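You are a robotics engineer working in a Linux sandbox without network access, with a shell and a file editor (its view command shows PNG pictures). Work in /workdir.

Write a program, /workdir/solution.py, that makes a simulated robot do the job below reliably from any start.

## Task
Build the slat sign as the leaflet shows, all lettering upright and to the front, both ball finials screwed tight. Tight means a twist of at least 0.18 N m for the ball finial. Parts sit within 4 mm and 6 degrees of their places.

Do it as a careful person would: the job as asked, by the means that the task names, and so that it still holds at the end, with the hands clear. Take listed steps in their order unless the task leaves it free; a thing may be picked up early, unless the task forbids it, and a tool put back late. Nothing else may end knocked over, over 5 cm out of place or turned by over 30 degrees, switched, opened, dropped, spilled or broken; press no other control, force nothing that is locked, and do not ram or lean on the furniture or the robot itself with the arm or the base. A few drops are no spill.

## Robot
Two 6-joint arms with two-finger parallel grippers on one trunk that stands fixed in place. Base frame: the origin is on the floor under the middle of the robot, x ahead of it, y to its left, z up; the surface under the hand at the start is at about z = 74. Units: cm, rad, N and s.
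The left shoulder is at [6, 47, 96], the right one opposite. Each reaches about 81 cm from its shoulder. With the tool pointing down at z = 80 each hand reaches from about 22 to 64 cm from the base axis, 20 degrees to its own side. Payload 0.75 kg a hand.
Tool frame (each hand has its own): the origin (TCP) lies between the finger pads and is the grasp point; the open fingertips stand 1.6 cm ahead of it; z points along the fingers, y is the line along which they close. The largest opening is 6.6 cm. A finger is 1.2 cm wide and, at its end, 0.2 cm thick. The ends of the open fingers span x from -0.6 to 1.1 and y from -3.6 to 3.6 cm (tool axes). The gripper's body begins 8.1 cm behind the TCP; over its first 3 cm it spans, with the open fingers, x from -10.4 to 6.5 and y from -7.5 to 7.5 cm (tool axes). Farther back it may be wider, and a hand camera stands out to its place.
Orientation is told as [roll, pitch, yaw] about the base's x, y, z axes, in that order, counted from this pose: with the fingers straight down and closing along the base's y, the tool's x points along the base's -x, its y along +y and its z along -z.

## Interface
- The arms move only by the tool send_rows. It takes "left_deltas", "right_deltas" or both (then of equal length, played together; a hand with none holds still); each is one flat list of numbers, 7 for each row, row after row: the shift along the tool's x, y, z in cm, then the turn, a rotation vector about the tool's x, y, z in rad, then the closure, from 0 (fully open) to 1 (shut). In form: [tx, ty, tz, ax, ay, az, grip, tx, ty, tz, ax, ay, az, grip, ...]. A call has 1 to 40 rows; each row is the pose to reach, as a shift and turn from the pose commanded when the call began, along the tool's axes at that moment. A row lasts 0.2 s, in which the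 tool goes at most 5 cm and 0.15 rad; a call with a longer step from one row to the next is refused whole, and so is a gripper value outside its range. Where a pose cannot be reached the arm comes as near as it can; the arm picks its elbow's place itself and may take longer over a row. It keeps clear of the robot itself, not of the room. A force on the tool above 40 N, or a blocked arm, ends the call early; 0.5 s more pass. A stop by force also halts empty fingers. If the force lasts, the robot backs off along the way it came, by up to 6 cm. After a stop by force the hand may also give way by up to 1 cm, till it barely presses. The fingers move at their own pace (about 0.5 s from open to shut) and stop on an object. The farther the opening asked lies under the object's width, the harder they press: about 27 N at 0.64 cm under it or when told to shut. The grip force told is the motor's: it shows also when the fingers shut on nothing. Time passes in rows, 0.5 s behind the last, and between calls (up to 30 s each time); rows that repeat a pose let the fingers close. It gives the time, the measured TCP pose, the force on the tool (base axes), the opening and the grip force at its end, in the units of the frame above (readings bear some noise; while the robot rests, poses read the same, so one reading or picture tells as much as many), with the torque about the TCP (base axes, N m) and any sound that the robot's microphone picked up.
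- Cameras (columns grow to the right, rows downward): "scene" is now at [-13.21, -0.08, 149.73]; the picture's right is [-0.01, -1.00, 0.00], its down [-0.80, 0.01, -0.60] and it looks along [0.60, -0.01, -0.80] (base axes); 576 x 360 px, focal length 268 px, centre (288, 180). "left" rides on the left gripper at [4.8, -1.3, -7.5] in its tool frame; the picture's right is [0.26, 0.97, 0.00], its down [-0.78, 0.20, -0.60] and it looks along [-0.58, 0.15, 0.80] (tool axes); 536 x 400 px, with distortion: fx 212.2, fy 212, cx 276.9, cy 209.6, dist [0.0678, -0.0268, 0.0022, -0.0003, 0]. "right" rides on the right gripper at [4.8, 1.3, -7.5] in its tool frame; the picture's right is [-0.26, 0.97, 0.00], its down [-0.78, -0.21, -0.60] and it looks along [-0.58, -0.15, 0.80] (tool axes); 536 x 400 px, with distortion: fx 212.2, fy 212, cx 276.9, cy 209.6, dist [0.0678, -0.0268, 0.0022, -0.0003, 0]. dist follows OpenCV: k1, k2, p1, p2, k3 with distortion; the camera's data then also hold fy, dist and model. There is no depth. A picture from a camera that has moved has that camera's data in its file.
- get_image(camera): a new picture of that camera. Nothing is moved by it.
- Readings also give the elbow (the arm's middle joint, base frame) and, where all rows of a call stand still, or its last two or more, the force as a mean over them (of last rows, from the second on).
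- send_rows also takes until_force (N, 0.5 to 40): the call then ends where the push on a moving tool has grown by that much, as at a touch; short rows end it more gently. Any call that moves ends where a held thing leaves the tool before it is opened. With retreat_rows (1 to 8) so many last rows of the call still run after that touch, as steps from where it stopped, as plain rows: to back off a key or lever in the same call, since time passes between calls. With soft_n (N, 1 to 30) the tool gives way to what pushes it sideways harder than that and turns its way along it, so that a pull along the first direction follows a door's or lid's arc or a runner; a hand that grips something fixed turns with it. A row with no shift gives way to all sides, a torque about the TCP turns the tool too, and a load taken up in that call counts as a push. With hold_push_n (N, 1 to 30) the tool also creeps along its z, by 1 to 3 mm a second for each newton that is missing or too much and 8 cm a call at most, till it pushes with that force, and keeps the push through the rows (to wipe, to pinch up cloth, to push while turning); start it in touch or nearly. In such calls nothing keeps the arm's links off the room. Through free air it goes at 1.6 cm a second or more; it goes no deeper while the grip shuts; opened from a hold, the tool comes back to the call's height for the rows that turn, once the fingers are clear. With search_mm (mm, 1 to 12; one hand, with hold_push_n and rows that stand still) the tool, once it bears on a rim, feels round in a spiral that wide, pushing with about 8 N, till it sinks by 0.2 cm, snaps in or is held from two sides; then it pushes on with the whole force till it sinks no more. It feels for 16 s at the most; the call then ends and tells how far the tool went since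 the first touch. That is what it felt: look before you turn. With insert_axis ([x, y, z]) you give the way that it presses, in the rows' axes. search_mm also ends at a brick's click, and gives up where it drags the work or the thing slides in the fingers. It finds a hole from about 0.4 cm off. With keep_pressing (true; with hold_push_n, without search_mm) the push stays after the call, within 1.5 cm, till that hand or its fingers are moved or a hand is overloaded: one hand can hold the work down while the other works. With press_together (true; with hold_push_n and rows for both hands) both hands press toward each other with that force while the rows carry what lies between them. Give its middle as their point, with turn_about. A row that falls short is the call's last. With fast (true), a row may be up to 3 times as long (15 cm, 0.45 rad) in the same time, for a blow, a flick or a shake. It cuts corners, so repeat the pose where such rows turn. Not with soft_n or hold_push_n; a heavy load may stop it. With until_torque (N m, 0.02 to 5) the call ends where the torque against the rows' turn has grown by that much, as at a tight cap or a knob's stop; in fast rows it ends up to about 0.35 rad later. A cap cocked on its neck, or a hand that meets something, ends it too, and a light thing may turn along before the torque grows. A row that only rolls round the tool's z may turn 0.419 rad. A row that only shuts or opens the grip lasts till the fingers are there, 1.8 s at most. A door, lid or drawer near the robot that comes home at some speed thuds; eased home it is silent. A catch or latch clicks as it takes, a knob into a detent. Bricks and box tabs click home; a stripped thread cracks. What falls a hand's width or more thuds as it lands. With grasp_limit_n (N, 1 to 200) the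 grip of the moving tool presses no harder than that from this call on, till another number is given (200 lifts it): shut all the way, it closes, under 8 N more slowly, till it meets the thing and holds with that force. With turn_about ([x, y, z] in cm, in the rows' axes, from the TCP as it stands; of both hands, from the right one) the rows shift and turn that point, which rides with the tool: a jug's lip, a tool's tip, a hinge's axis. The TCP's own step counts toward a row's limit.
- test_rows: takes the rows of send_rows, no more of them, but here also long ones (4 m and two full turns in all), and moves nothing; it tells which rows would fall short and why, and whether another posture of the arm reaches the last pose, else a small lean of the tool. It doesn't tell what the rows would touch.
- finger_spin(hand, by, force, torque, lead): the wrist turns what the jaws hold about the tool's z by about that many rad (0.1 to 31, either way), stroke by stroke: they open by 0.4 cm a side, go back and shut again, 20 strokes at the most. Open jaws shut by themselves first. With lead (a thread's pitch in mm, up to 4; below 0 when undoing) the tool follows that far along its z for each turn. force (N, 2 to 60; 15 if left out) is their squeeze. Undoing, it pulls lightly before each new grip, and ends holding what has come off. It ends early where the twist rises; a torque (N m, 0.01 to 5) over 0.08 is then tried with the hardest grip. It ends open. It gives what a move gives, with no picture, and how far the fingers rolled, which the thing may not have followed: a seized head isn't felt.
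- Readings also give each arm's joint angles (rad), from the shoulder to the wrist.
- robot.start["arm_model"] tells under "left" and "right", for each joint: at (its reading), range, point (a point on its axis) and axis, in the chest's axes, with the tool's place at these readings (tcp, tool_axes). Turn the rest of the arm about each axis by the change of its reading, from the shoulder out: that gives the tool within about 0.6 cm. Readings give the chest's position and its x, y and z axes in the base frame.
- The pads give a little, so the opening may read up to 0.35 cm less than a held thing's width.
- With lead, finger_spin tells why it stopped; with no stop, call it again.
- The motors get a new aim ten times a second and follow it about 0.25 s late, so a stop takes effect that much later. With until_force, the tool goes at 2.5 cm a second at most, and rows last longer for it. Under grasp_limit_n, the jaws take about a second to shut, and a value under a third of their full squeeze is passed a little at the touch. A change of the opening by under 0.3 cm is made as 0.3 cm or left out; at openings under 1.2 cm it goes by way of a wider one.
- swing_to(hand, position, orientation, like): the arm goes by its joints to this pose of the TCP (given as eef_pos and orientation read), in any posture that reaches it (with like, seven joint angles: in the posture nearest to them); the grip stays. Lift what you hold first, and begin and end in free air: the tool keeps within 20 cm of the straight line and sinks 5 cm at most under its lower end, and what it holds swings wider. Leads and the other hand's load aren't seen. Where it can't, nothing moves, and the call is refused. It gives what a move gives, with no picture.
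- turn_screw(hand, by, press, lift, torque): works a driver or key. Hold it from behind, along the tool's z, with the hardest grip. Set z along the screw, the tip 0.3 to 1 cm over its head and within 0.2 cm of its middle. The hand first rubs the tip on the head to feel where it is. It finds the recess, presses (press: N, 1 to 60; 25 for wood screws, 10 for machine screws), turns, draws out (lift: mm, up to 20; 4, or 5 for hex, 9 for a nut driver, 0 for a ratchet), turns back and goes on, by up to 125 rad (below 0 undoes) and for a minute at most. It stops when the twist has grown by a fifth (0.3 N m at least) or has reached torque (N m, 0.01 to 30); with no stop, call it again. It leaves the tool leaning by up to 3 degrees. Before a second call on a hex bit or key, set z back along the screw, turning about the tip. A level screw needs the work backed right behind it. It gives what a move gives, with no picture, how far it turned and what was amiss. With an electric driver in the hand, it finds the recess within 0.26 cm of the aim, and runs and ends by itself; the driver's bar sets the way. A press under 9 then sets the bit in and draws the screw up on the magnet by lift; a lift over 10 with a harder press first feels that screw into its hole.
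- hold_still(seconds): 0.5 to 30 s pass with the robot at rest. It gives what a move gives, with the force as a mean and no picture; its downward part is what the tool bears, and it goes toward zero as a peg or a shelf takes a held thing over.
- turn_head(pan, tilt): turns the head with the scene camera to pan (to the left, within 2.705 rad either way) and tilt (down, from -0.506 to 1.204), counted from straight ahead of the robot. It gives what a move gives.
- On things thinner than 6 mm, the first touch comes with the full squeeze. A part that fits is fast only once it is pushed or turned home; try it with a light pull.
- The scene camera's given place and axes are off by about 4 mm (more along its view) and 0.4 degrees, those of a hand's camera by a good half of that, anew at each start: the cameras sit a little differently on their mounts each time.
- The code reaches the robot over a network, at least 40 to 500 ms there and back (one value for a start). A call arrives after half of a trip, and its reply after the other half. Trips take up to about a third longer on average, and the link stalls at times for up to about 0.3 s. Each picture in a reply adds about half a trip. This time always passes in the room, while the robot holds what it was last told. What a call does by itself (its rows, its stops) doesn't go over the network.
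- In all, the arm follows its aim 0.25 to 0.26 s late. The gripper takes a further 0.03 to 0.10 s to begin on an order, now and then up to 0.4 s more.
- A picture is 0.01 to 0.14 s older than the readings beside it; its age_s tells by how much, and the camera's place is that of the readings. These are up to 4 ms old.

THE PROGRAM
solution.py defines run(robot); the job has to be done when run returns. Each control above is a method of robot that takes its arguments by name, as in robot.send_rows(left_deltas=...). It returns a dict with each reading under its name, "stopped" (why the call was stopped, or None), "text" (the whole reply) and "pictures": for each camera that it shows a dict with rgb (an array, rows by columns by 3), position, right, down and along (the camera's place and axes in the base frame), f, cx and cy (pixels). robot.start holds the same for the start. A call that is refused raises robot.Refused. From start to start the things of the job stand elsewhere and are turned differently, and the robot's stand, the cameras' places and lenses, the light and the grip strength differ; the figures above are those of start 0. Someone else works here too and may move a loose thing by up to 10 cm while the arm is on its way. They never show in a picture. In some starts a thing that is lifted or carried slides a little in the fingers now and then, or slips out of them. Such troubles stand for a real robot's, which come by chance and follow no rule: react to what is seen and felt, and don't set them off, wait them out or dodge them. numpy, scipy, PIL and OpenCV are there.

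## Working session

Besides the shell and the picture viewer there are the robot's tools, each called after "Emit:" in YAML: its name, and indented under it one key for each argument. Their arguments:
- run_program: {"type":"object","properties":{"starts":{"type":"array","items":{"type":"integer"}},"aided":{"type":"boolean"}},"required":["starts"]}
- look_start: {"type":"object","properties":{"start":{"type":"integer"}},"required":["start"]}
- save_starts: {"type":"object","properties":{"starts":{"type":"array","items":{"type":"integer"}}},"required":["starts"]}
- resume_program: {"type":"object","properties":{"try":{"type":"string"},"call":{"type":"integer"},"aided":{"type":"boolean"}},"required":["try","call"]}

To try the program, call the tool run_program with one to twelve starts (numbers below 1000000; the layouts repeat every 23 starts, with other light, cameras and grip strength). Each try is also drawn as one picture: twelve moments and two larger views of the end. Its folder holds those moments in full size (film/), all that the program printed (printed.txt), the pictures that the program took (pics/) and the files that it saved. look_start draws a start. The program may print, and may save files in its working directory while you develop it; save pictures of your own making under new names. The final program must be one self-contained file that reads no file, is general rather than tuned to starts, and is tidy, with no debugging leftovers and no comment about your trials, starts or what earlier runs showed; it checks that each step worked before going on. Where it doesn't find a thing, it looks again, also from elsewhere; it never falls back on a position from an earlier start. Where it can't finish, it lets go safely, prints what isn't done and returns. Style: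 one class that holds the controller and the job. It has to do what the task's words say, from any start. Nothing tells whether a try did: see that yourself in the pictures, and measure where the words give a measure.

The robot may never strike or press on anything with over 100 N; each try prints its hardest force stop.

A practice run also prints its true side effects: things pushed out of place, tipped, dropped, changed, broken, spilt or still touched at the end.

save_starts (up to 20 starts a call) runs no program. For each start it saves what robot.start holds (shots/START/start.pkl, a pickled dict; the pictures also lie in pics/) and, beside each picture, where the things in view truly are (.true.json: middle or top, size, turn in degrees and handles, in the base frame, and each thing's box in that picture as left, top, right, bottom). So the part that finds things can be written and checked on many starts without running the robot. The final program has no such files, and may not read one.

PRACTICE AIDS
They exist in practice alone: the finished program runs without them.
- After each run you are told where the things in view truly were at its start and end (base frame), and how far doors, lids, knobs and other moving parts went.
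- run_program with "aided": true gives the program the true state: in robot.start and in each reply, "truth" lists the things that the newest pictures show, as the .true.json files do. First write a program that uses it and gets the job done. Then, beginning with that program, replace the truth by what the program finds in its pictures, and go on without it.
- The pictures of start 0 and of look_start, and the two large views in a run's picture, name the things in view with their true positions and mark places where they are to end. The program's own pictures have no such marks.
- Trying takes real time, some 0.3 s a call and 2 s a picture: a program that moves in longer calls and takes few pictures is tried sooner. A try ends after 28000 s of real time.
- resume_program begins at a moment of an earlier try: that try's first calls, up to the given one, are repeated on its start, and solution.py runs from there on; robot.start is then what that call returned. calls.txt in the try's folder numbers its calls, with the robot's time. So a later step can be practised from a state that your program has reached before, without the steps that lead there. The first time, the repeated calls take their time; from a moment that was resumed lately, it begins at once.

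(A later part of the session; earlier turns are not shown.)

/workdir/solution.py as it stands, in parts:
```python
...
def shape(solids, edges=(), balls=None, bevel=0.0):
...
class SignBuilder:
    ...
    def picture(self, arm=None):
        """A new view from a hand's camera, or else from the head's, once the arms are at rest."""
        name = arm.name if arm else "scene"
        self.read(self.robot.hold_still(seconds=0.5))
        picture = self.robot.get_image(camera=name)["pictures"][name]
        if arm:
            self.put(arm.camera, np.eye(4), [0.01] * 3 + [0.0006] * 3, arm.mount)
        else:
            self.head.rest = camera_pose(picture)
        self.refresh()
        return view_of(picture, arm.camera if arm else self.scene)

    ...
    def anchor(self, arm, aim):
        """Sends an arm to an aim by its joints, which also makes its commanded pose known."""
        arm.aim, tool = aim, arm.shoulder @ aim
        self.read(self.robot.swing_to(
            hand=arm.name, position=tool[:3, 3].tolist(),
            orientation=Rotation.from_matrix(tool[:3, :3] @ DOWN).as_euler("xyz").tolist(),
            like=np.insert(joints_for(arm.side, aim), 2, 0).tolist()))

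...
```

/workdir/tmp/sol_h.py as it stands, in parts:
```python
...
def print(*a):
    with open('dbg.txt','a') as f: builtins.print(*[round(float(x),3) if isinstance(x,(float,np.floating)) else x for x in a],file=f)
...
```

View /workdir/tmp/m.png

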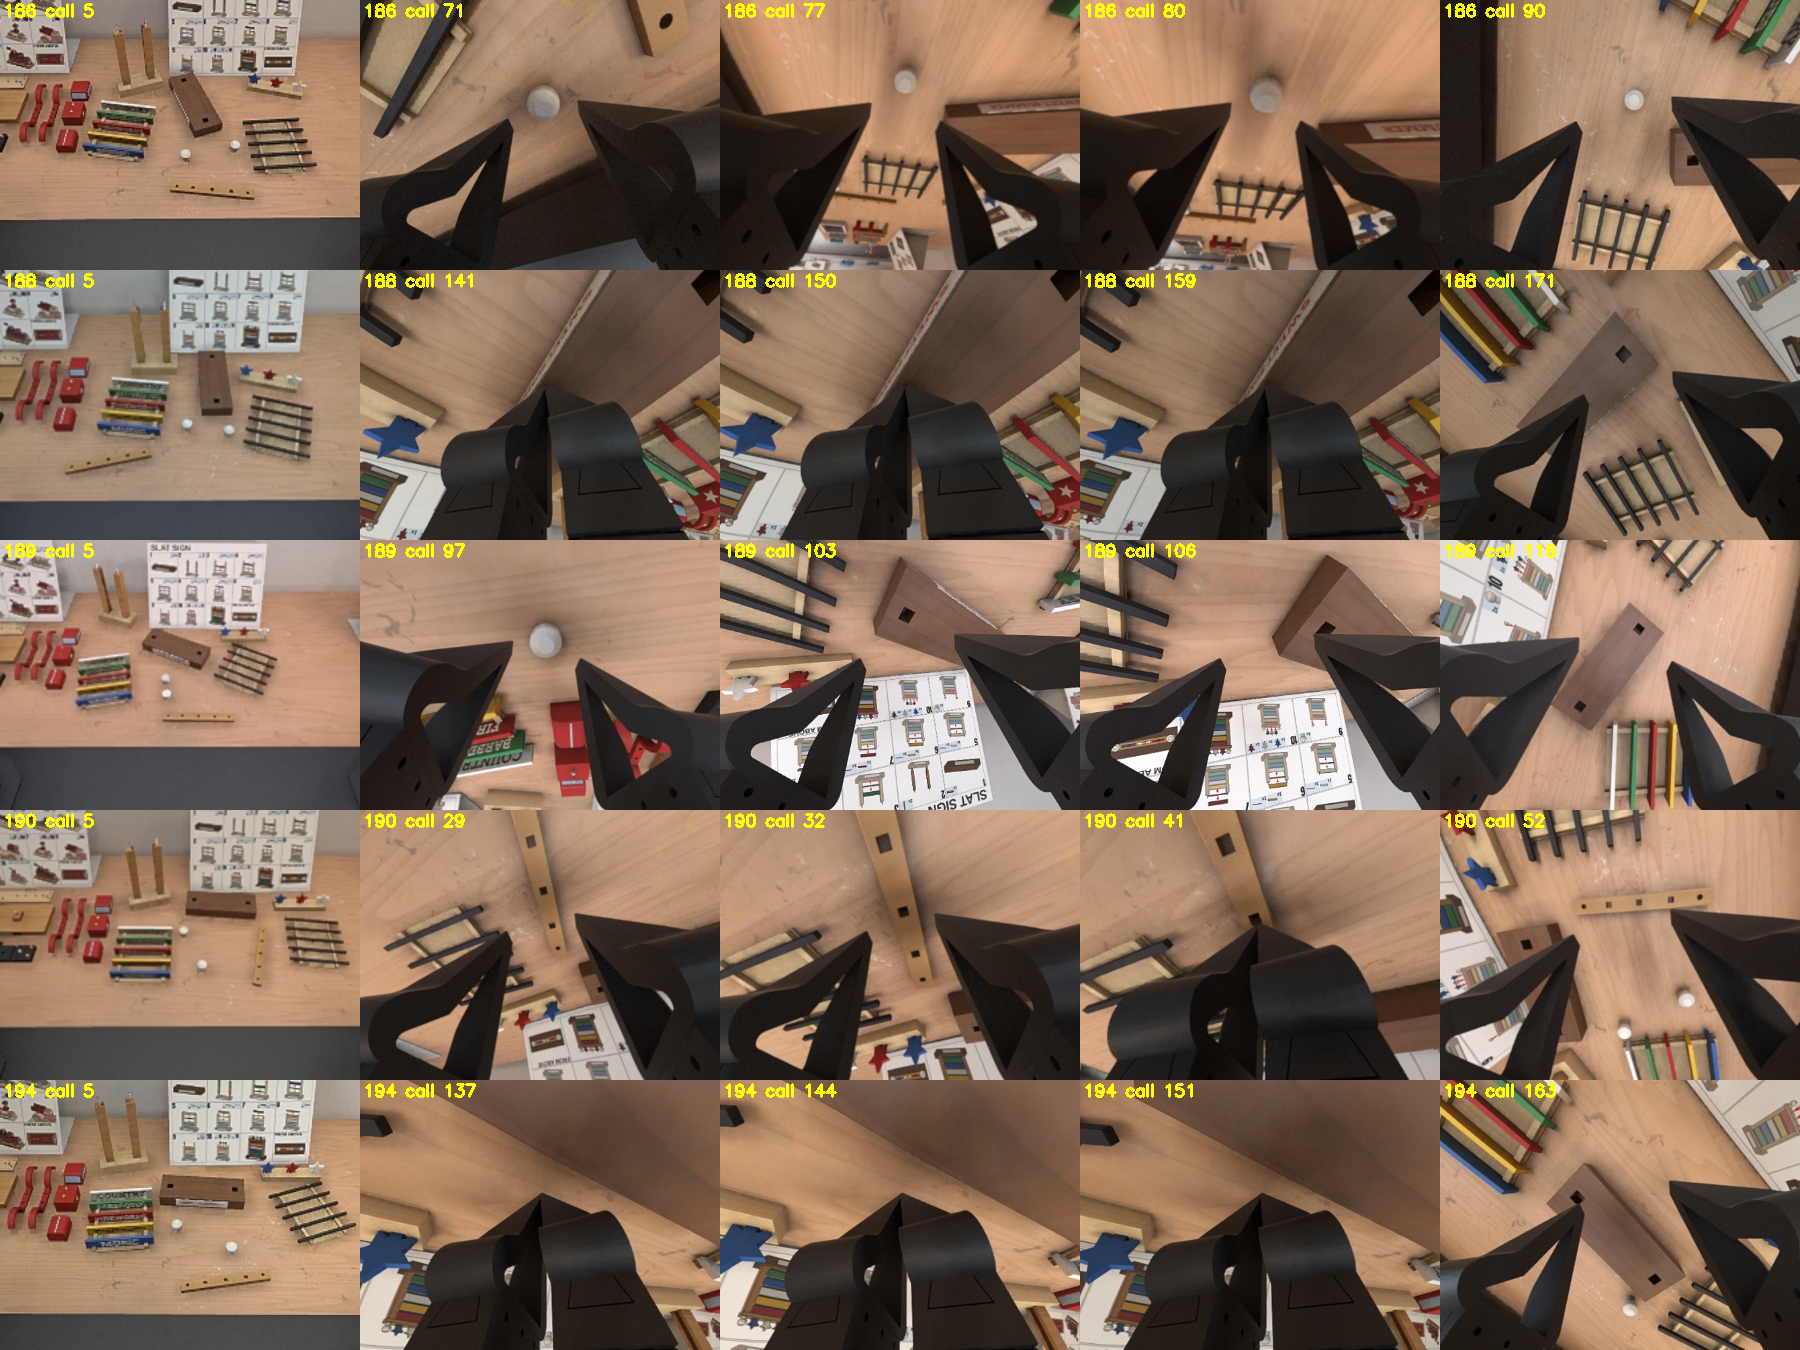

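Emit:
run_program:
  starts: [199,200,201,202,203,204,205,206,207,208,210]

```text
start 199: the program ran to its end; ended at 3285 s after 1702 calls; force stops 0; side effects: none; picture: runs/070_start199/film.png
truly, at the start (base frame, cm): sign foot middle [55.9, -6.5, 75.8], turned -102.0 degrees; grooved post middle [68.7, 19.5, 86.5], turned -108.0 degrees; grooved post middle [66.2, 11.9, 86.5], turned 72.0 degrees; spacer strip middle [35.8, -30.5, 75.6], turned -108.0 degrees; green slat middle [48.1, 18.4, 75.9], turned -94.0 degrees; spacer strip middle [39.5, -31.7, 75.6], turned -108.0 degrees; blue slat middle [36.1, 19.2, 75.9], turned -94.0 degrees; spacer strip middle [43.2, -32.8, 75.6], turned -108.0 degrees; white slat middle [52.1, 18.1, 75.9], turned -94.0 degrees; spacer strip middle [46.9, -34.0, 75.6], turned -108.0 degrees; yellow slat middle [40.1, 18.9, 75.9], turned -94.0 degrees; spacer strip middle [50.6, -35.2, 75.6], turned -108.0 degrees; red slat middle [44.1, 18.6, 75.9], turned -94.0 degrees; cross rail middle [33.7, 5.6, 74.7], turned -7.0 degrees; red star middle [63.8, -31.7, 77.3], turned -90.0 degrees; white star middle [63.8, -38.7, 77.3], turned -90.0 degrees
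truly, at the end (base frame, cm): sign foot middle [29.4, -2.4, 75.8], turned -90.0 degrees; grooved post middle [29.3, 6.5, 86.9], turned -90.0 degrees; grooved post middle [29.4, -11.3, 86.9], turned 89.0 degrees; spacer strip middle [29.4, -2.3, 92.7], turned 90.0 degrees; green slat middle [29.4, -2.3, 79.8], turned -90.0 degrees; spacer strip middle [29.4, -2.4, 85.3], turned -90.0 degrees; blue slat middle [29.4, -2.3, 83.5], turned -90.0 degrees; spacer strip middle [29.4, -2.4, 89.0], turned -90.0 degrees; white slat middle [29.4, -2.4, 87.2], turned -90.0 degrees; spacer strip middle [29.4, -2.3, 81.7], turned 90.0 degrees; yellow slat middle [29.4, -2.3, 90.9], turned -90.0 degrees; spacer strip middle [29.4, -2.4, 78.0], turned 90.0 degrees; red slat middle [29.4, -2.3, 94.6], turned -90.0 degrees; cross rail middle [29.5, -2.4, 97.1], turned -90.0 degrees; red star middle [29.5, 2.5, 99.2], turned -90.0 degrees; white star middle [29.5, -2.4, 99.2], turned -89.0 degrees
The sign is built.

start 200: the program ran to its end; ended at 3212 s after 1740 calls; force stops 0; side effects: none; picture: runs/070_start200/film.png
truly, at the start (base frame, cm): sign foot middle [58.2, -4.8, 75.8], turned -93.0 degrees; grooved post middle [68.9, 19.7, 86.5], turned -62.0 degrees; grooved post middle [72.6, 12.7, 86.5], turned 118.0 degrees; spacer strip middle [43.0, -28.7, 75.6], turned -90.0 degrees; green slat middle [56.6, 18.4, 75.9], turned -82.0 degrees; spacer strip middle [46.9, -28.7, 75.6], turned -90.0 degrees; blue slat middle [44.7, 16.6, 75.9], turned -82.0 degrees; spacer strip middle [50.8, -28.7, 75.6], turned -90.0 degrees; white slat middle [60.5, 19.0, 75.9], turned -82.0 degrees; spacer strip middle [54.7, -28.7, 75.6], turned -90.0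 degrees; yellow slat middle [48.7, 17.2, 75.9], turned -82.0 degrees; spacer strip middle [58.6, -28.6, 75.6], turned -90.0 degrees; red slat middle [52.6, 17.8, 75.9], turned -82.0 degrees; cross rail middle [30.2, -7.8, 74.7], turned -80.0 degrees; red star middle [63.8, -35.1, 77.3], turned -92.0 degrees; white star middle [63.6, -42.0, 77.3], turned -92.0 degrees
truly, at the end (base frame, cm): sign foot middle [33.2, -0.9, 75.8], turned -85.0 degrees; grooved post middle [32.3, 8.0, 86.9], turned -85.0 degrees; grooved post middle [34.0, -9.8, 86.9], turned 95.0 degrees; spacer strip middle [33.2, -0.8, 78.0], turned 96.0 degrees; green slat middle [33.2, -0.9, 79.8], turned -84.0 degrees; spacer strip middle [33.1, -0.8, 89.0], turned 95.0 degrees; blue slat middle [33.2, -0.9, 83.5], turned -84.0 degrees; spacer strip middle [33.2, -0.8, 81.7], turned 96.0 degrees; white slat middle [33.1, -0.8, 87.2], turned -84.0 degrees; spacer strip middle [33.2, -0.9, 85.4], turned 96.0 degrees; yellow slat middle [33.1, -0.8, 90.9], turned -85.0 degrees; spacer strip middle [33.1, -0.8, 92.7], turned -85.0 degrees; red slat middle [33.1, -0.7, 94.6], turned -85.0 degrees; cross rail middle [33.1, -0.9, 97.1], turned -85.0 degrees; red star middle [32.7, 4.0, 99.2], turned -84.0 degrees; white star middle [33.1, -0.8, 99.2], turned -85.0 degrees
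The sign is built.

start 201: the program ran to its end; ended at 3386 s after 1608 calls; force stops 0; side effects: none; picture: runs/070_start201/film.png
truly, at the start (base frame, cm): sign foot middle [60.6, -6.6, 75.8], turned -111.0 degrees; grooved post middle [69.6, 22.0, 86.5], turned -102.0 degrees; grooved post middle [67.9, 14.2, 86.5], turned 78.0 degrees; spacer strip middle [37.3, -31.4, 75.6], turned -105.0 degrees; green slat middle [53.0, 17.7, 75.9], turned -89.0 degrees; spacer strip middle [41.1, -32.4, 75.6], turned -105.0 degrees; blue slat middle [41.0, 17.6, 75.9], turned -89.0 degrees; spacer strip middle [44.8, -33.4, 75.6], turned -105.0 degrees; white slat middle [57.0, 17.8, 75.9], turned -89.0 degrees; spacer strip middle [48.6, -34.4, 75.6], turned -105.0 degrees; yellow slat middle [45.0, 17.6, 75.9], turned -89.0 degrees; spacer strip middle [52.4, -35.5, 75.6], turned -105.0 degrees; red slat middle [49.0, 17.7, 75.9], turned -89.0 degrees; cross rail middle [47.1, -4.9, 74.7], turned -95.0 degrees; red star middle [58.6, -29.6, 77.3], turned -90.0 degrees; white star middle [58.6, -36.5, 77.3], turned -90.0 degrees
truly, at the end (base frame, cm): sign foot middle [32.7, 0.3, 75.8], turned -93.0 degrees; grooved post middle [33.2, 9.2, 86.9], turned -94.0 degrees; grooved post middle [32.2, -8.7, 86.9], turned 86.0 degrees; spacer strip middle [32.7, 0.2, 78.0], turned 87.0 degrees; green slat middle [32.7, 0.2, 79.8], turned -93.0 degrees; spacer strip middle [32.8, 0.3, 85.4], turned 87.0 degrees; blue slat middle [32.7, 0.2, 83.5], turned -93.0 degrees; spacer strip middle [32.7, 0.3, 89.0], turned -93.0 degrees; white slat middle [32.7, 0.3, 87.2], turned -93.0 degrees; spacer strip middle [32.7, 0.2, 81.7], turned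 87.0 degrees; yellow slat middle [32.7, 0.4, 90.9], turned -93.0 degrees; spacer strip middle [32.7, 0.3, 92.7], turned -93.0 degrees; red slat middle [32.7, 0.4, 94.6], turned -93.0 degrees; cross rail middle [32.8, 0.2, 97.1], turned -93.0 degrees; red star middle [33.0, 5.0, 99.2], turned -94.0 degrees; white star middle [32.8, 0.2, 99.2], turned -93.0 degrees
The sign is built.

start 202: the program ran to its end; ended at 3120 s after 1616 calls; force stops 0; side effects: none; picture: runs/070_start202/film.png
truly, at the start (base frame, cm): sign foot middle [31.0, 13.1, 75.8], turned 90.0 degrees; grooved post middle [71.2, 24.2, 86.5], turned -83.0 degrees; grooved post middle [72.2, 16.3, 86.5], turned 97.0 degrees; spacer strip middle [39.1, -29.2, 75.6], turned -68.0 degrees; green slat middle [54.7, 17.8, 75.9], turned -90.0 degrees; spacer strip middle [42.8, -27.8, 75.6], turned -68.0 degrees; blue slat middle [42.7, 17.8, 75.9], turned -90.0 degrees; spacer strip middle [46.4, -26.3, 75.6], turned -68.0 degrees; white slat middle [58.7, 17.7, 75.9], turned -90.0 degrees; spacer strip middle [50.0, -24.9, 75.6], turned -68.0 degrees; yellow slat middle [46.7, 17.8, 75.9], turned -90.0 degrees; spacer strip middle [53.6, -23.4, 75.6], turned -68.0 degrees; red slat middle [50.7, 17.8, 75.9], turned -90.0 degrees; cross rail middle [47.1, -3.2, 74.7], turned -93.0 degrees; red star middle [61.1, -26.2, 77.3], turned -89.0 degrees; white star middle [61.2, -33.1, 77.3], turned -89.0 degrees
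truly, at the end (base frame, cm): sign foot middle [32.4, -0.5, 75.8], turned -95.0 degrees; grooved post middle [33.2, 8.4, 86.9], turned -96.0 degrees; grooved post middle [31.7, -9.3, 86.9], turned 84.0 degrees; spacer strip middle [32.4, -0.5, 81.7], turned 85.0 degrees; green slat middle [32.5, -0.5, 79.8], turned -94.0 degrees; spacer strip middle [32.5, -0.5, 85.3], turned -94.0 degrees; blue slat middle [32.4, -0.4, 83.5], turned -94.0 degrees; spacer strip middle [32.4, -0.5, 89.0], turned -94.0 degrees; white slat middle [32.4, -0.5, 87.2], turned -94.0 degrees; spacer strip middle [32.4, -0.5, 92.7], turned 86.0 degrees; yellow slat middle [32.5, -0.5, 90.9], turned -94.0 degrees; spacer strip middle [32.5, -0.5, 78.0], turned 86.0 degrees; red slat middle [32.5, -0.4, 94.6], turned -94.0 degrees; cross rail middle [32.5, -0.6, 97.1], turned -94.0 degrees; red star middle [32.8, 4.2, 99.2], turned -94.0 degrees; white star middle [32.5, -0.5, 99.2], turned -94.0 degrees
The sign is built.

start 203: the program ran to its end; ended at 3892 s after 1781 calls; force stops 0; side effects: none; picture: runs/070_start203/film.png
truly, at the start (base frame, cm): sign foot middle [60.8, -7.4, 75.8], turned -114.0 degrees; grooved post middle [72.7, 20.0, 86.5], turned -91.0 degrees; grooved post middle [72.5, 12.0, 86.5], turned 89.0 degrees; spacer strip middle [39.2, -34.2, 75.6], turned -91.0 degrees; green slat middle [42.3, 11.9, 75.9], turned -79.0 degrees; spacer strip middle [43.1, -34.2, 75.6], turned -91.0 degrees; blue slat middle [30.5, 9.6, 75.9], turned -79.0 degrees; spacer strip middle [47.0, -34.3, 75.6], turned -91.0 degrees; white slat middle [46.3, 12.7, 75.9], turned -79.0 degrees; spacer strip middle [50.9, -34.4, 75.6], turned -91.0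 degrees; yellow slat middle [34.5, 10.4, 75.9], turned -79.0 degrees; spacer strip middle [54.8, -34.5, 75.6], turned -91.0 degrees; red slat middle [38.4, 11.2, 75.9], turned -79.0 degrees; cross rail middle [35.1, -18.3, 74.7], turned 10.0 degrees; red star middle [64.5, -31.1, 77.3], turned -93.0 degrees; white star middle [64.1, -38.1, 77.3], turned -93.0 degrees
truly, at the end (base frame, cm): sign foot middle [24.8, -4.0, 75.8], turned -90.0 degrees; grooved post middle [24.8, 4.9, 86.9], turned -90.0 degrees; grooved post middle [24.8, -12.9, 86.9], turned 89.0 degrees; spacer strip middle [24.8, -3.9, 89.0], turned 90.0 degrees; green slat middle [24.8, -4.0, 79.8], turned -90.0 degrees; spacer strip middle [24.8, -4.0, 85.3], turned 90.0 degrees; blue slat middle [24.9, -4.0, 83.5], turned -90.0 degrees; spacer strip middle [24.8, -4.0, 78.0], turned -90.0 degrees; white slat middle [24.8, -4.0, 87.2], turned -90.0 degrees; spacer strip middle [24.8, -4.0, 81.7], turned 90.0 degrees; yellow slat middle [24.8, -3.9, 90.9], turned -90.0 degrees; spacer strip middle [24.8, -3.9, 92.7], turned 90.0 degrees; red slat middle [24.8, -4.0, 94.6], turned -90.0 degrees; cross rail middle [24.9, -4.1, 97.1], turned -90.0 degrees; red star middle [24.8, 0.7, 99.2], turned -90.0 degrees; white star middle [24.9, -4.1, 99.2], turned -90.0 degrees
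The sign is built.

start 204: the program ran to its end; ended at 3248 s after 1709 calls; force stops 0; side effects: none; picture: runs/070_start204/film.png
truly, at the start (base frame, cm): sign foot middle [57.5, -7.3, 75.8], turned -102.0 degrees; grooved post middle [70.2, 22.5, 86.5], turned -60.0 degrees; grooved post middle [74.2, 15.6, 86.5], turned 120.0 degrees; spacer strip middle [30.1, -24.1, 75.6], turned -96.0 degrees; green slat middle [53.0, 16.4, 75.9], turned -95.0 degrees; spacer strip middle [33.9, -24.5, 75.6], turned -96.0 degrees; blue slat middle [41.0, 17.5, 75.9], turned -95.0 degrees; spacer strip middle [37.8, -24.9, 75.6], turned -96.0 degrees; white slat middle [57.0, 16.1, 75.9], turned -95.0 degrees; spacer strip middle [41.7, -25.3, 75.6], turned -96.0 degrees; yellow slat middle [45.0, 17.1, 75.9], turned -95.0 degrees; spacer strip middle [45.6, -25.8, 75.6], turned -96.0 degrees; red slat middle [49.0, 16.8, 75.9], turned -95.0 degrees; cross rail middle [28.5, -2.8, 74.7], turned 56.0 degrees; red star middle [61.3, -30.0, 77.3], turned -88.0 degrees; white star middle [61.6, -37.0, 77.3], turned -88.0 degrees
truly, at the end (base frame, cm): sign foot middle [31.6, -1.1, 75.8], turned -89.0 degrees; grooved post middle [31.5, 7.9, 86.9], turned -90.0 degrees; grooved post middle [31.8, -10.0, 86.9], turned 90.0 degrees; spacer strip middle [31.6, -1.0, 78.0], turned 91.0 degrees; green slat middle [31.6, -1.0, 79.8], turned -89.0 degrees; spacer strip middle [31.6, -1.1, 85.3], turned 91.0 degrees; blue slat middle [31.6, -1.1, 83.5], turned -89.0 degrees; spacer strip middle [31.6, -1.0, 92.7], turned 91.0 degrees; white slat middle [31.6, -1.1, 87.2], turned -89.0 degrees; spacer strip middle [31.6, -1.0, 81.7], turned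 -89.0 degrees; yellow slat middle [31.6, -1.0, 90.9], turned -89.0 degrees; spacer strip middle [31.6, -1.1, 89.0], turned 91.0 degrees; red slat middle [31.6, -1.0, 94.6], turned -89.0 degrees; cross rail middle [31.7, -1.1, 97.1], turned 91.0 degrees; red star middle [31.6, 3.7, 99.2], turned -89.0 degrees; white star middle [31.6, -1.1, 99.2], turned -90.0 degrees
The sign is built.

start 205: the program ran to its end; ended at 3330 s after 1817 calls; force stops 0; side effects: none; picture: runs/070_start205/film.png
truly, at the start (base frame, cm): sign foot middle [59.7, 3.8, 75.8], turned 75.0 degrees; grooved post middle [67.6, 31.2, 86.5], turned -70.0 degrees; grooved post middle [70.4, 23.7, 86.5], turned 110.0 degrees; spacer strip middle [34.1, -20.3, 75.6], turned -109.0 degrees; green slat middle [55.2, 26.9, 75.9], turned -88.0 degrees; spacer strip middle [37.8, -21.6, 75.6], turned -109.0 degrees; blue slat middle [43.2, 26.4, 75.9], turned -88.0 degrees; spacer strip middle [41.4, -22.9, 75.6], turned -109.0 degrees; white slat middle [59.2, 27.1, 75.9], turned -88.0 degrees; spacer strip middle [45.1, -24.2, 75.6], turned -109.0 degrees; yellow slat middle [47.2, 26.6, 75.9], turned -88.0 degrees; spacer strip middle [48.8, -25.5, 75.6], turned -109.0 degrees; red slat middle [51.2, 26.7, 75.9], turned -88.0 degrees; cross rail middle [48.6, 3.1, 74.7], turned -91.0 degrees; red star middle [59.9, -26.3, 77.3], turned -80.0 degrees; white star middle [61.1, -33.2, 77.3], turned -80.0 degrees
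truly, at the end (base frame, cm): sign foot middle [30.3, 0.0, 75.8], turned -90.0 degrees; grooved post middle [30.3, 8.9, 86.9], turned -90.0 degrees; grooved post middle [30.3, -8.9, 86.9], turned 88.0 degrees; spacer strip middle [30.3, 0.1, 92.7], turned -90.0 degrees; green slat middle [30.3, 0.0, 79.8], turned -90.0 degrees; spacer strip middle [30.3, 0.0, 89.0], turned -90.0 degrees; blue slat middle [30.3, 0.0, 83.5], turned -90.0 degrees; spacer strip middle [30.3, 0.0, 78.0], turned -90.0 degrees; white slat middle [30.3, 0.0, 87.2], turned -90.0 degrees; spacer strip middle [30.3, 0.0, 85.3], turned 90.0 degrees; yellow slat middle [30.3, 0.1, 90.9], turned -90.0 degrees; spacer strip middle [30.3, 0.0, 81.7], turned -90.0 degrees; red slat middle [30.3, 0.1, 94.6], turned -90.0 degrees; cross rail middle [30.3, 0.0, 97.1], turned -91.0 degrees; red star middle [30.4, 4.9, 99.2], turned -92.0 degrees; white star middle [30.3, 0.1, 99.2], turned -91.0 degrees
The sign is built.

start 206: the program ran to its end; ended at 3192 s after 1676 calls; force stops 0; side effects: none; picture: runs/070_start206/film.png
truly, at the start (base frame, cm): sign foot middle [55.2, 3.6, 75.8], turned -94.0 degrees; grooved post middle [71.6, 27.8, 86.5], turned -86.0 degrees; grooved post middle [72.2, 19.8, 86.5], turned 94.0 degrees; spacer strip middle [40.0, -27.0, 75.6], turned -79.0 degrees; green slat middle [49.2, 28.4, 75.9], turned -84.0 degrees; spacer strip middle [43.8, -26.3, 75.6], turned -79.0 degrees; blue slat middle [37.3, 27.1, 75.9], turned -84.0 degrees; spacer strip middle [47.7, -25.5, 75.6], turned -79.0 degrees; white slat middle [53.2, 28.8, 75.9], turned -84.0 degrees; spacer strip middle [51.5, -24.8, 75.6], turned -79.0 degrees;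 yellow slat middle [41.2, 27.5, 75.9], turned -84.0 degrees; spacer strip middle [55.3, -24.0, 75.6], turned -79.0 degrees; red slat middle [45.2, 28.0, 75.9], turned -84.0 degrees; cross rail middle [36.3, 5.6, 74.7], turned -94.0 degrees; red star middle [64.2, -24.8, 77.3], turned -98.0 degrees; white star middle [63.2, -31.7, 77.3], turned -98.0 degrees
truly, at the end (base frame, cm): sign foot middle [33.7, 0.2, 75.8], turned -89.0 degrees; grooved post middle [33.6, 9.1, 86.9], turned -89.0 degrees; grooved post middle [34.0, -8.7, 86.9], turned 90.0 degrees; spacer strip middle [33.8, 0.2, 85.3], turned -89.0 degrees; green slat middle [33.8, 0.3, 79.8], turned -89.0 degrees; spacer strip middle [33.8, 0.3, 81.7], turned 91.0 degrees; blue slat middle [33.7, 0.2, 83.5], turned -89.0 degrees; spacer strip middle [33.7, 0.2, 89.0], turned -89.0 degrees; white slat middle [33.7, 0.2, 87.2], turned -89.0 degrees; spacer strip middle [33.7, 0.1, 78.0], turned 91.0 degrees; yellow slat middle [33.8, 0.3, 90.9], turned -89.0 degrees; spacer strip middle [33.7, 0.2, 92.7], turned -89.0 degrees; red slat middle [33.7, 0.3, 94.6], turned -89.0 degrees; cross rail middle [33.8, 0.2, 97.1], turned 91.0 degrees; red star middle [33.7, 4.9, 99.2], turned -90.0 degrees; white star middle [33.8, 0.2, 99.2], turned -89.0 degrees
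The sign is built.

start 207: the program ran to its end; ended at 3465 s after 1624 calls; force stops 0; side effects: none; picture: runs/070_start207/film.png
truly, at the start (base frame, cm): sign foot middle [63.0, -7.2, 75.8], turned -77.0 degrees; grooved post middle [66.1, 19.7, 86.5], turned -79.0 degrees; grooved post middle [67.6, 11.8, 86.5], turned 101.0 degrees; spacer strip middle [37.9, -31.7, 75.6], turned -87.0 degrees; green slat middle [46.9, 15.3, 75.9], turned -80.0 degrees; spacer strip middle [41.8, -31.5, 75.6], turned -87.0 degrees; blue slat middle [35.1, 13.3, 75.9], turned -80.0 degrees; spacer strip middle [45.7, -31.2, 75.6], turned -87.0 degrees; white slat middle [50.8, 16.0, 75.9], turned -80.0 degrees; spacer strip middle [49.6, -31.0, 75.6], turned -87.0 degrees; yellow slat middle [39.0, 14.0, 75.9], turned -80.0 degrees; spacer strip middle [53.5, -30.8, 75.6], turned -87.0 degrees; red slat middle [42.9, 14.7, 75.9], turned -80.0 degrees; cross rail middle [50.2, -6.5, 74.7], turned -99.0 degrees; red star middle [64.0, -33.4, 77.3], turned -77.0 degrees; white star middle [65.6, -40.2, 77.3], turned -77.0 degrees
truly, at the end (base frame, cm): sign foot middle [28.7, 0.4, 75.8], turned -84.0 degrees; grooved post middle [27.7, 9.3, 86.9], turned -84.0 degrees; grooved post middle [29.7, -8.5, 86.9], turned 96.0 degrees; spacer strip middle [28.7, 0.3, 85.4], turned -83.0 degrees; green slat middle [28.8, 0.4, 79.8], turned -83.0 degrees; spacer strip middle [28.7, 0.5, 92.7], turned 97.0 degrees; blue slat middle [28.7, 0.3, 83.5], turned -84.0 degrees; spacer strip middle [28.7, 0.5, 89.0], turned 97.0 degrees; white slat middle [28.7, 0.4, 87.2], turned -83.0 degrees; spacer strip middle [28.7, 0.3, 81.7], turned 97.0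 degrees; yellow slat middle [28.7, 0.5, 90.9], turned -83.0 degrees; spacer strip middle [28.7, 0.4, 78.0], turned -83.0 degrees; red slat middle [28.7, 0.5, 94.6], turned -83.0 degrees; cross rail middle [28.7, 0.4, 97.1], turned -83.0 degrees; red star middle [28.1, 5.1, 99.2], turned -82.0 degrees; white star middle [28.8, 0.4, 99.2], turned -83.0 degrees
The sign is built.

start 208: the program ran to its end; ended at 3377 s after 1541 calls; force stops 0; side effects: none; picture: runs/070_start208/film.png
truly, at the start (base frame, cm): sign foot middle [61.6, -6.3, 75.8], turned 67.0 degrees; grooved post middle [65.9, 20.2, 86.5], turned -71.0 degrees; grooved post middle [68.4, 12.6, 86.5], turned 109.0 degrees; spacer strip middle [43.0, -34.2, 75.6], turned -104.0 degrees; green slat middle [47.8, 17.4, 75.9], turned -80.0 degrees; spacer strip middle [46.8, -35.1, 75.6], turned -104.0 degrees; blue slat middle [36.0, 15.4, 75.9], turned -80.0 degrees; spacer strip middle [50.6, -36.1, 75.6], turned -104.0 degrees; white slat middle [51.8, 18.1, 75.9], turned -80.0 degrees; spacer strip middle [54.4, -37.0, 75.6], turned -104.0 degrees; yellow slat middle [39.9, 16.1, 75.9], turned -80.0 degrees; spacer strip middle [58.2, -38.0, 75.6], turned -104.0 degrees; red slat middle [43.9, 16.7, 75.9], turned -80.0 degrees; cross rail middle [24.6, -18.7, 74.7], turned 102.0 degrees; red star middle [65.3, -31.0, 77.3], turned -90.0 degrees; white star middle [65.4, -38.0, 77.3], turned -90.0 degrees
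truly, at the end (base frame, cm): sign foot middle [28.4, -1.6, 75.8], turned -85.0 degrees; grooved post middle [27.6, 7.3, 86.9], turned -86.0 degrees; grooved post middle [29.3, -10.5, 86.9], turned 94.0 degrees; spacer strip middle [28.4, -1.5, 78.0], turned 96.0 degrees; green slat middle [28.4, -1.6, 79.8], turned -84.0 degrees; spacer strip middle [28.4, -1.6, 85.4], turned -84.0 degrees; blue slat middle [28.4, -1.7, 83.5], turned -84.0 degrees; spacer strip middle [28.4, -1.6, 81.7], turned 96.0 degrees; white slat middle [28.4, -1.6, 87.2], turned -84.0 degrees; spacer strip middle [28.4, -1.5, 92.7], turned 96.0 degrees; yellow slat middle [28.4, -1.5, 90.9], turned -84.0 degrees; spacer strip middle [28.4, -1.6, 89.0], turned -84.0 degrees; red slat middle [28.4, -1.5, 94.6], turned -84.0 degrees; cross rail middle [28.5, -1.6, 97.1], turned -84.0 degrees; red star middle [28.0, 3.2, 99.2], turned -85.0 degrees; white star middle [28.5, -1.6, 99.2], turned -84.0 degrees
The sign is built.

start 210: the program ran to its end; ended at 3071 s after 1672 calls; force stops 0; side effects: none; picture: runs/070_start210/film.png
truly, at the start (base frame, cm): sign foot middle [53.4, 5.0, 75.8], turned -93.0 degrees; grooved post middle [67.9, 31.2, 86.5], turned -111.0 degrees; grooved post middle [65.0, 23.7, 86.5], turned 69.0 degrees; spacer strip middle [29.9, -21.5, 75.6], turned -79.0 degrees; green slat middle [45.8, 28.7, 75.9], turned -86.0 degrees; spacer strip middle [33.7, -20.7, 75.6], turned -79.0 degrees; blue slat middle [33.8, 27.9, 75.9], turned -86.0 degrees; spacer strip middle [37.6, -20.0, 75.6], turned -79.0 degrees; white slat middle [49.7, 29.0, 75.9], turned -86.0 degrees; spacer strip middle [41.4, -19.2, 75.6], turned -79.0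 degrees; yellow slat middle [37.8, 28.2, 75.9], turned -86.0 degrees; spacer strip middle [45.2, -18.5, 75.6], turned -79.0 degrees; red slat middle [41.8, 28.5, 75.9], turned -86.0 degrees; cross rail middle [31.9, 5.4, 74.7], turned -90.0 degrees; red star middle [56.0, -26.7, 77.3], turned -56.0 degrees; white star middle [59.8, -32.5, 77.3], turned -56.0 degrees
truly, at the end (base frame, cm): sign foot middle [32.3, 1.9, 75.8], turned -95.0 degrees; grooved post middle [33.1, 10.8, 86.9], turned -95.0 degrees; grooved post middle [31.7, -7.0, 86.9], turned 84.0 degrees; spacer strip middle [32.4, 2.0, 78.0], turned -94.0 degrees; green slat middle [32.4, 2.0, 79.8], turned -94.0 degrees; spacer strip middle [32.4, 1.9, 81.7], turned 86.0 degrees; blue slat middle [32.4, 2.0, 83.5], turned -95.0 degrees; spacer strip middle [32.4, 2.0, 92.7], turned -94.0 degrees; white slat middle [32.4, 2.0, 87.2], turned -94.0 degrees; spacer strip middle [32.4, 1.9, 85.3], turned 86.0 degrees; yellow slat middle [32.4, 2.0, 90.9], turned -94.0 degrees; spacer strip middle [32.4, 2.0, 89.0], turned 86.0 degrees; red slat middle [32.4, 2.0, 94.6], turned -94.0 degrees; cross rail middle [32.4, 1.8, 97.1], turned 85.0 degrees; red star middle [32.8, 6.6, 99.2], turned -95.0 degrees; white star middle [32.5, 1.9, 99.2], turned -94.0 degrees
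The sign is built.
```

```bash
cd /workdir; cmp solution.py runs/070_start199/solution.py && cmp solution.py runs/069_start186/solution.py && echo same; python - <<'E'
import cv2,glob,numpy as np,os
A=[];rows=[]
for d in sorted(glob.glob('runs/070_*')):
    im=cv2.imread(sorted(glob.glob(d+'/film/11_*'))[0]); h,w=im.shape[:2]
    c=cv2.resize(im[int(h*.44):int(h*.76),int(w*.39):int(w*.63)],(300,250),interpolation=cv2.INTER_CUBIC); cv2.putText(c,d[-3:],(3,18),0,.6,(0,255,255),2)
    P=sorted((f for f in glob.glob(d+'/pics/*.png') if not os.path.basename(f).startswith('000')),key=lambda f:int(os.path.basename(f).split('_')[0]))
    A.append(np.hstack([c,cv2.resize(cv2.imread(P[-1]),(320,250),interpolation=cv2.INTER_AREA)]))
    L=[l.split() for l in open(d+'/calls.txt') if l[0].isdigit()]
    G=[int(l[0]) for l in L if l[3]=='get_image']; out=[]
    for n in [int(l[0]) for l in L if l[3]=='swing_to']:
        if out and n-out[-1][-1]<=3: out[-1].append(n)
        else: out.append([n])
    print(d[-3:],[(c[0],len(c)) for c in out])
    for c in out[1:-1]:
        k=sum(g<c[0] for g in G); r=[]
        for i in (0,k-3,k-2,k-1,k):
            im=cv2.imread(P[i])
            if i==0: im=im[90:290,150:420]
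            im=cv2.resize(im,(320,240)); cv2.putText(im,f'{d[-3:]} call {G[i]}',(3,16),0,.55,(0,255,255),2); r.append(im)
        rows.append(np.hstack(r))
A.append(A[0]*0)
cv2.imwrite('tmp/ends_scene.png',np.vstack([np.hstack(A[i:i+3]) for i in range(0,12,3)])); cv2.imwrite('tmp/m.png',np.vstack(rows))
E
```

```text
same
199 [(1, 2), (878, 3), (902, 3), (1696, 6)]
200 [(1, 2), (56, 3), (1734, 6)]
201 [(1, 2), (1602, 6)]
202 [(1, 2), (1610, 6)]
203 [(1, 2), (260, 3), (1775, 6)]
204 [(1, 2), (1703, 6)]
205 [(1, 2), (46, 3), (1811, 6)]
206 [(1, 2), (1669, 6)]
207 [(1, 2), (1618, 6)]
208 [(1, 2), (1535, 6)]
210 [(1, 2), (1199, 3), (1666, 6)]
```

View /workdir/tmp/ends_scene.png

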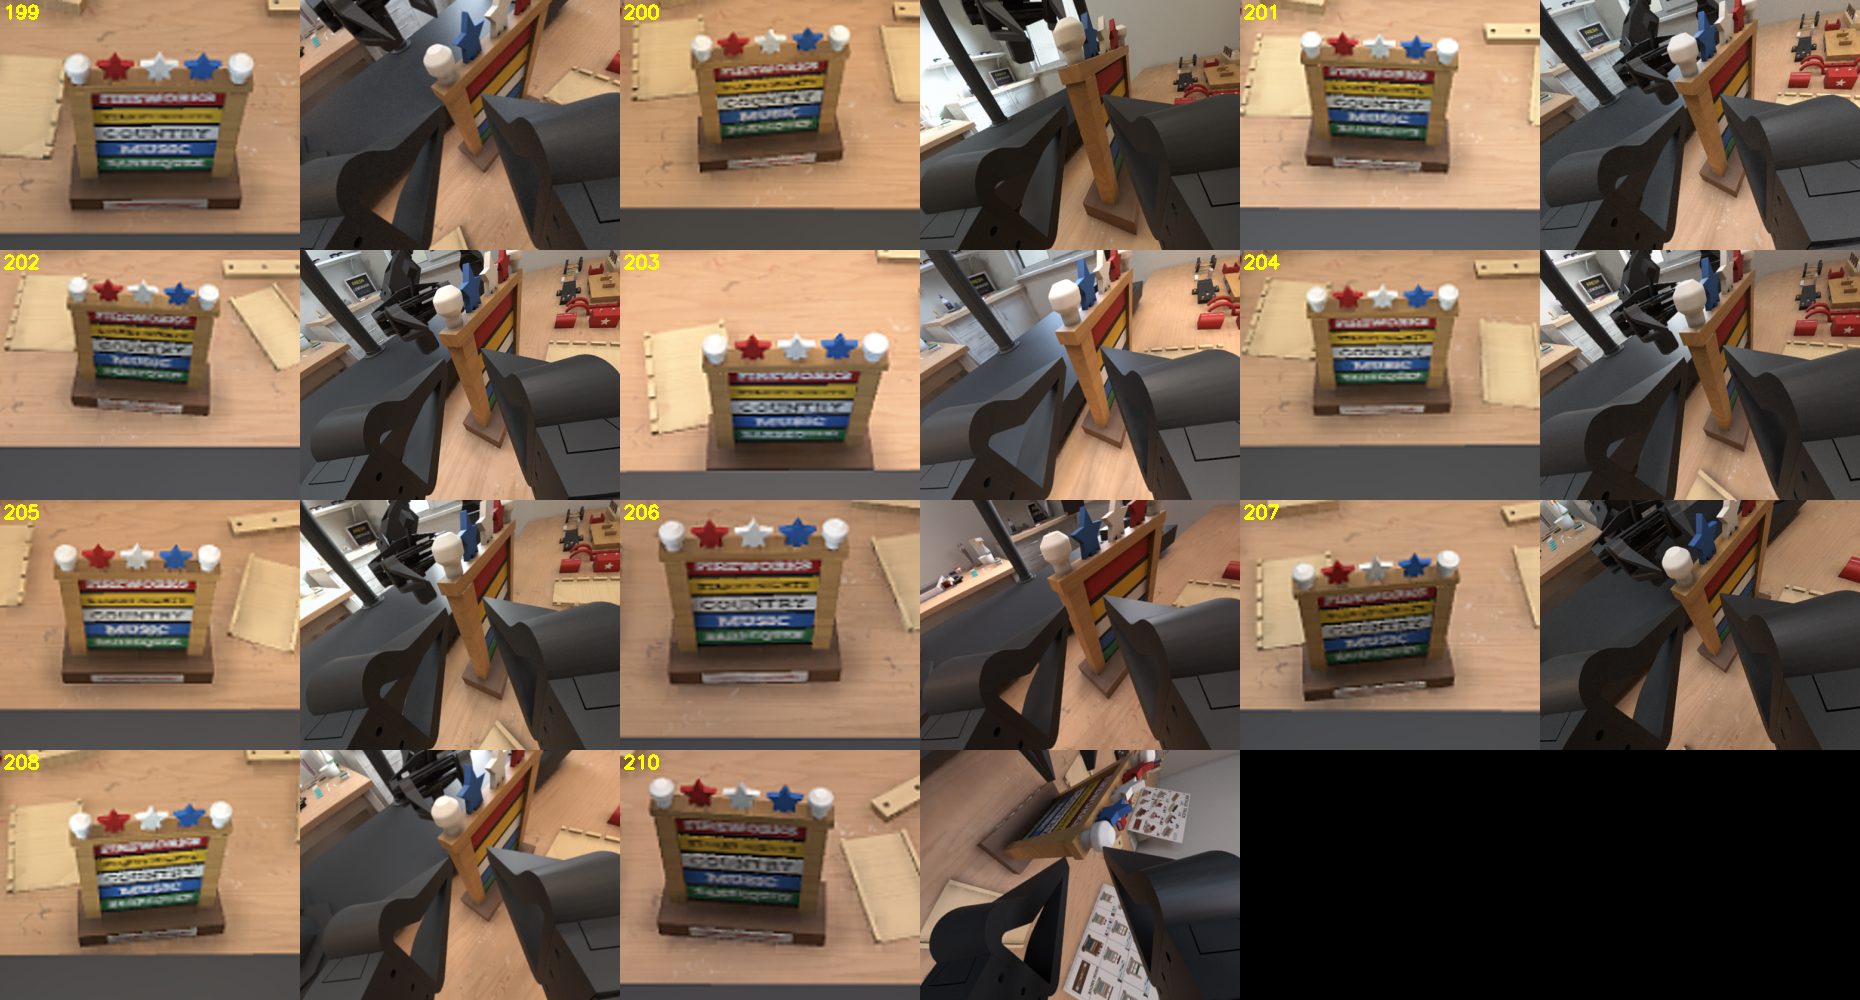

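View /workdir/tmp/m.png

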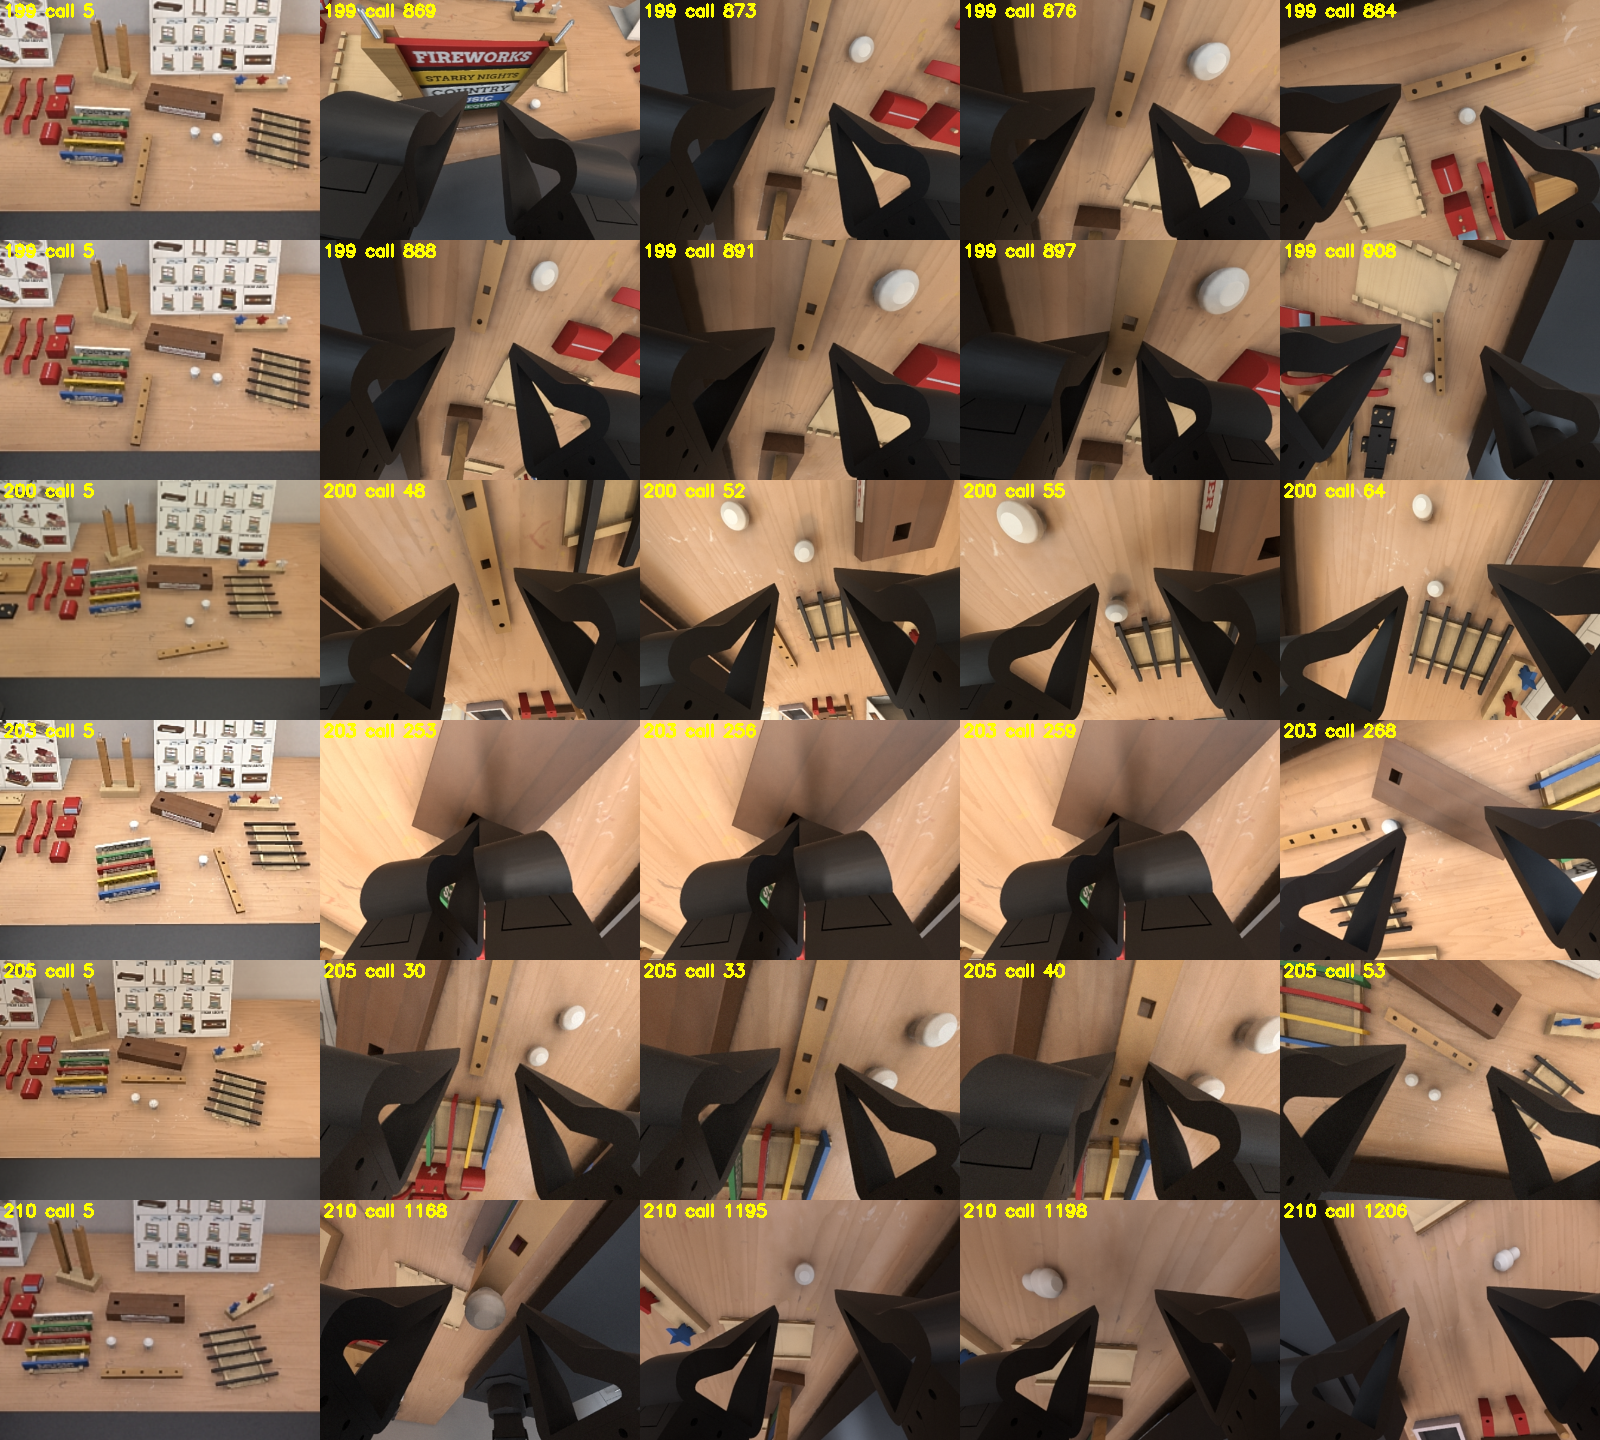

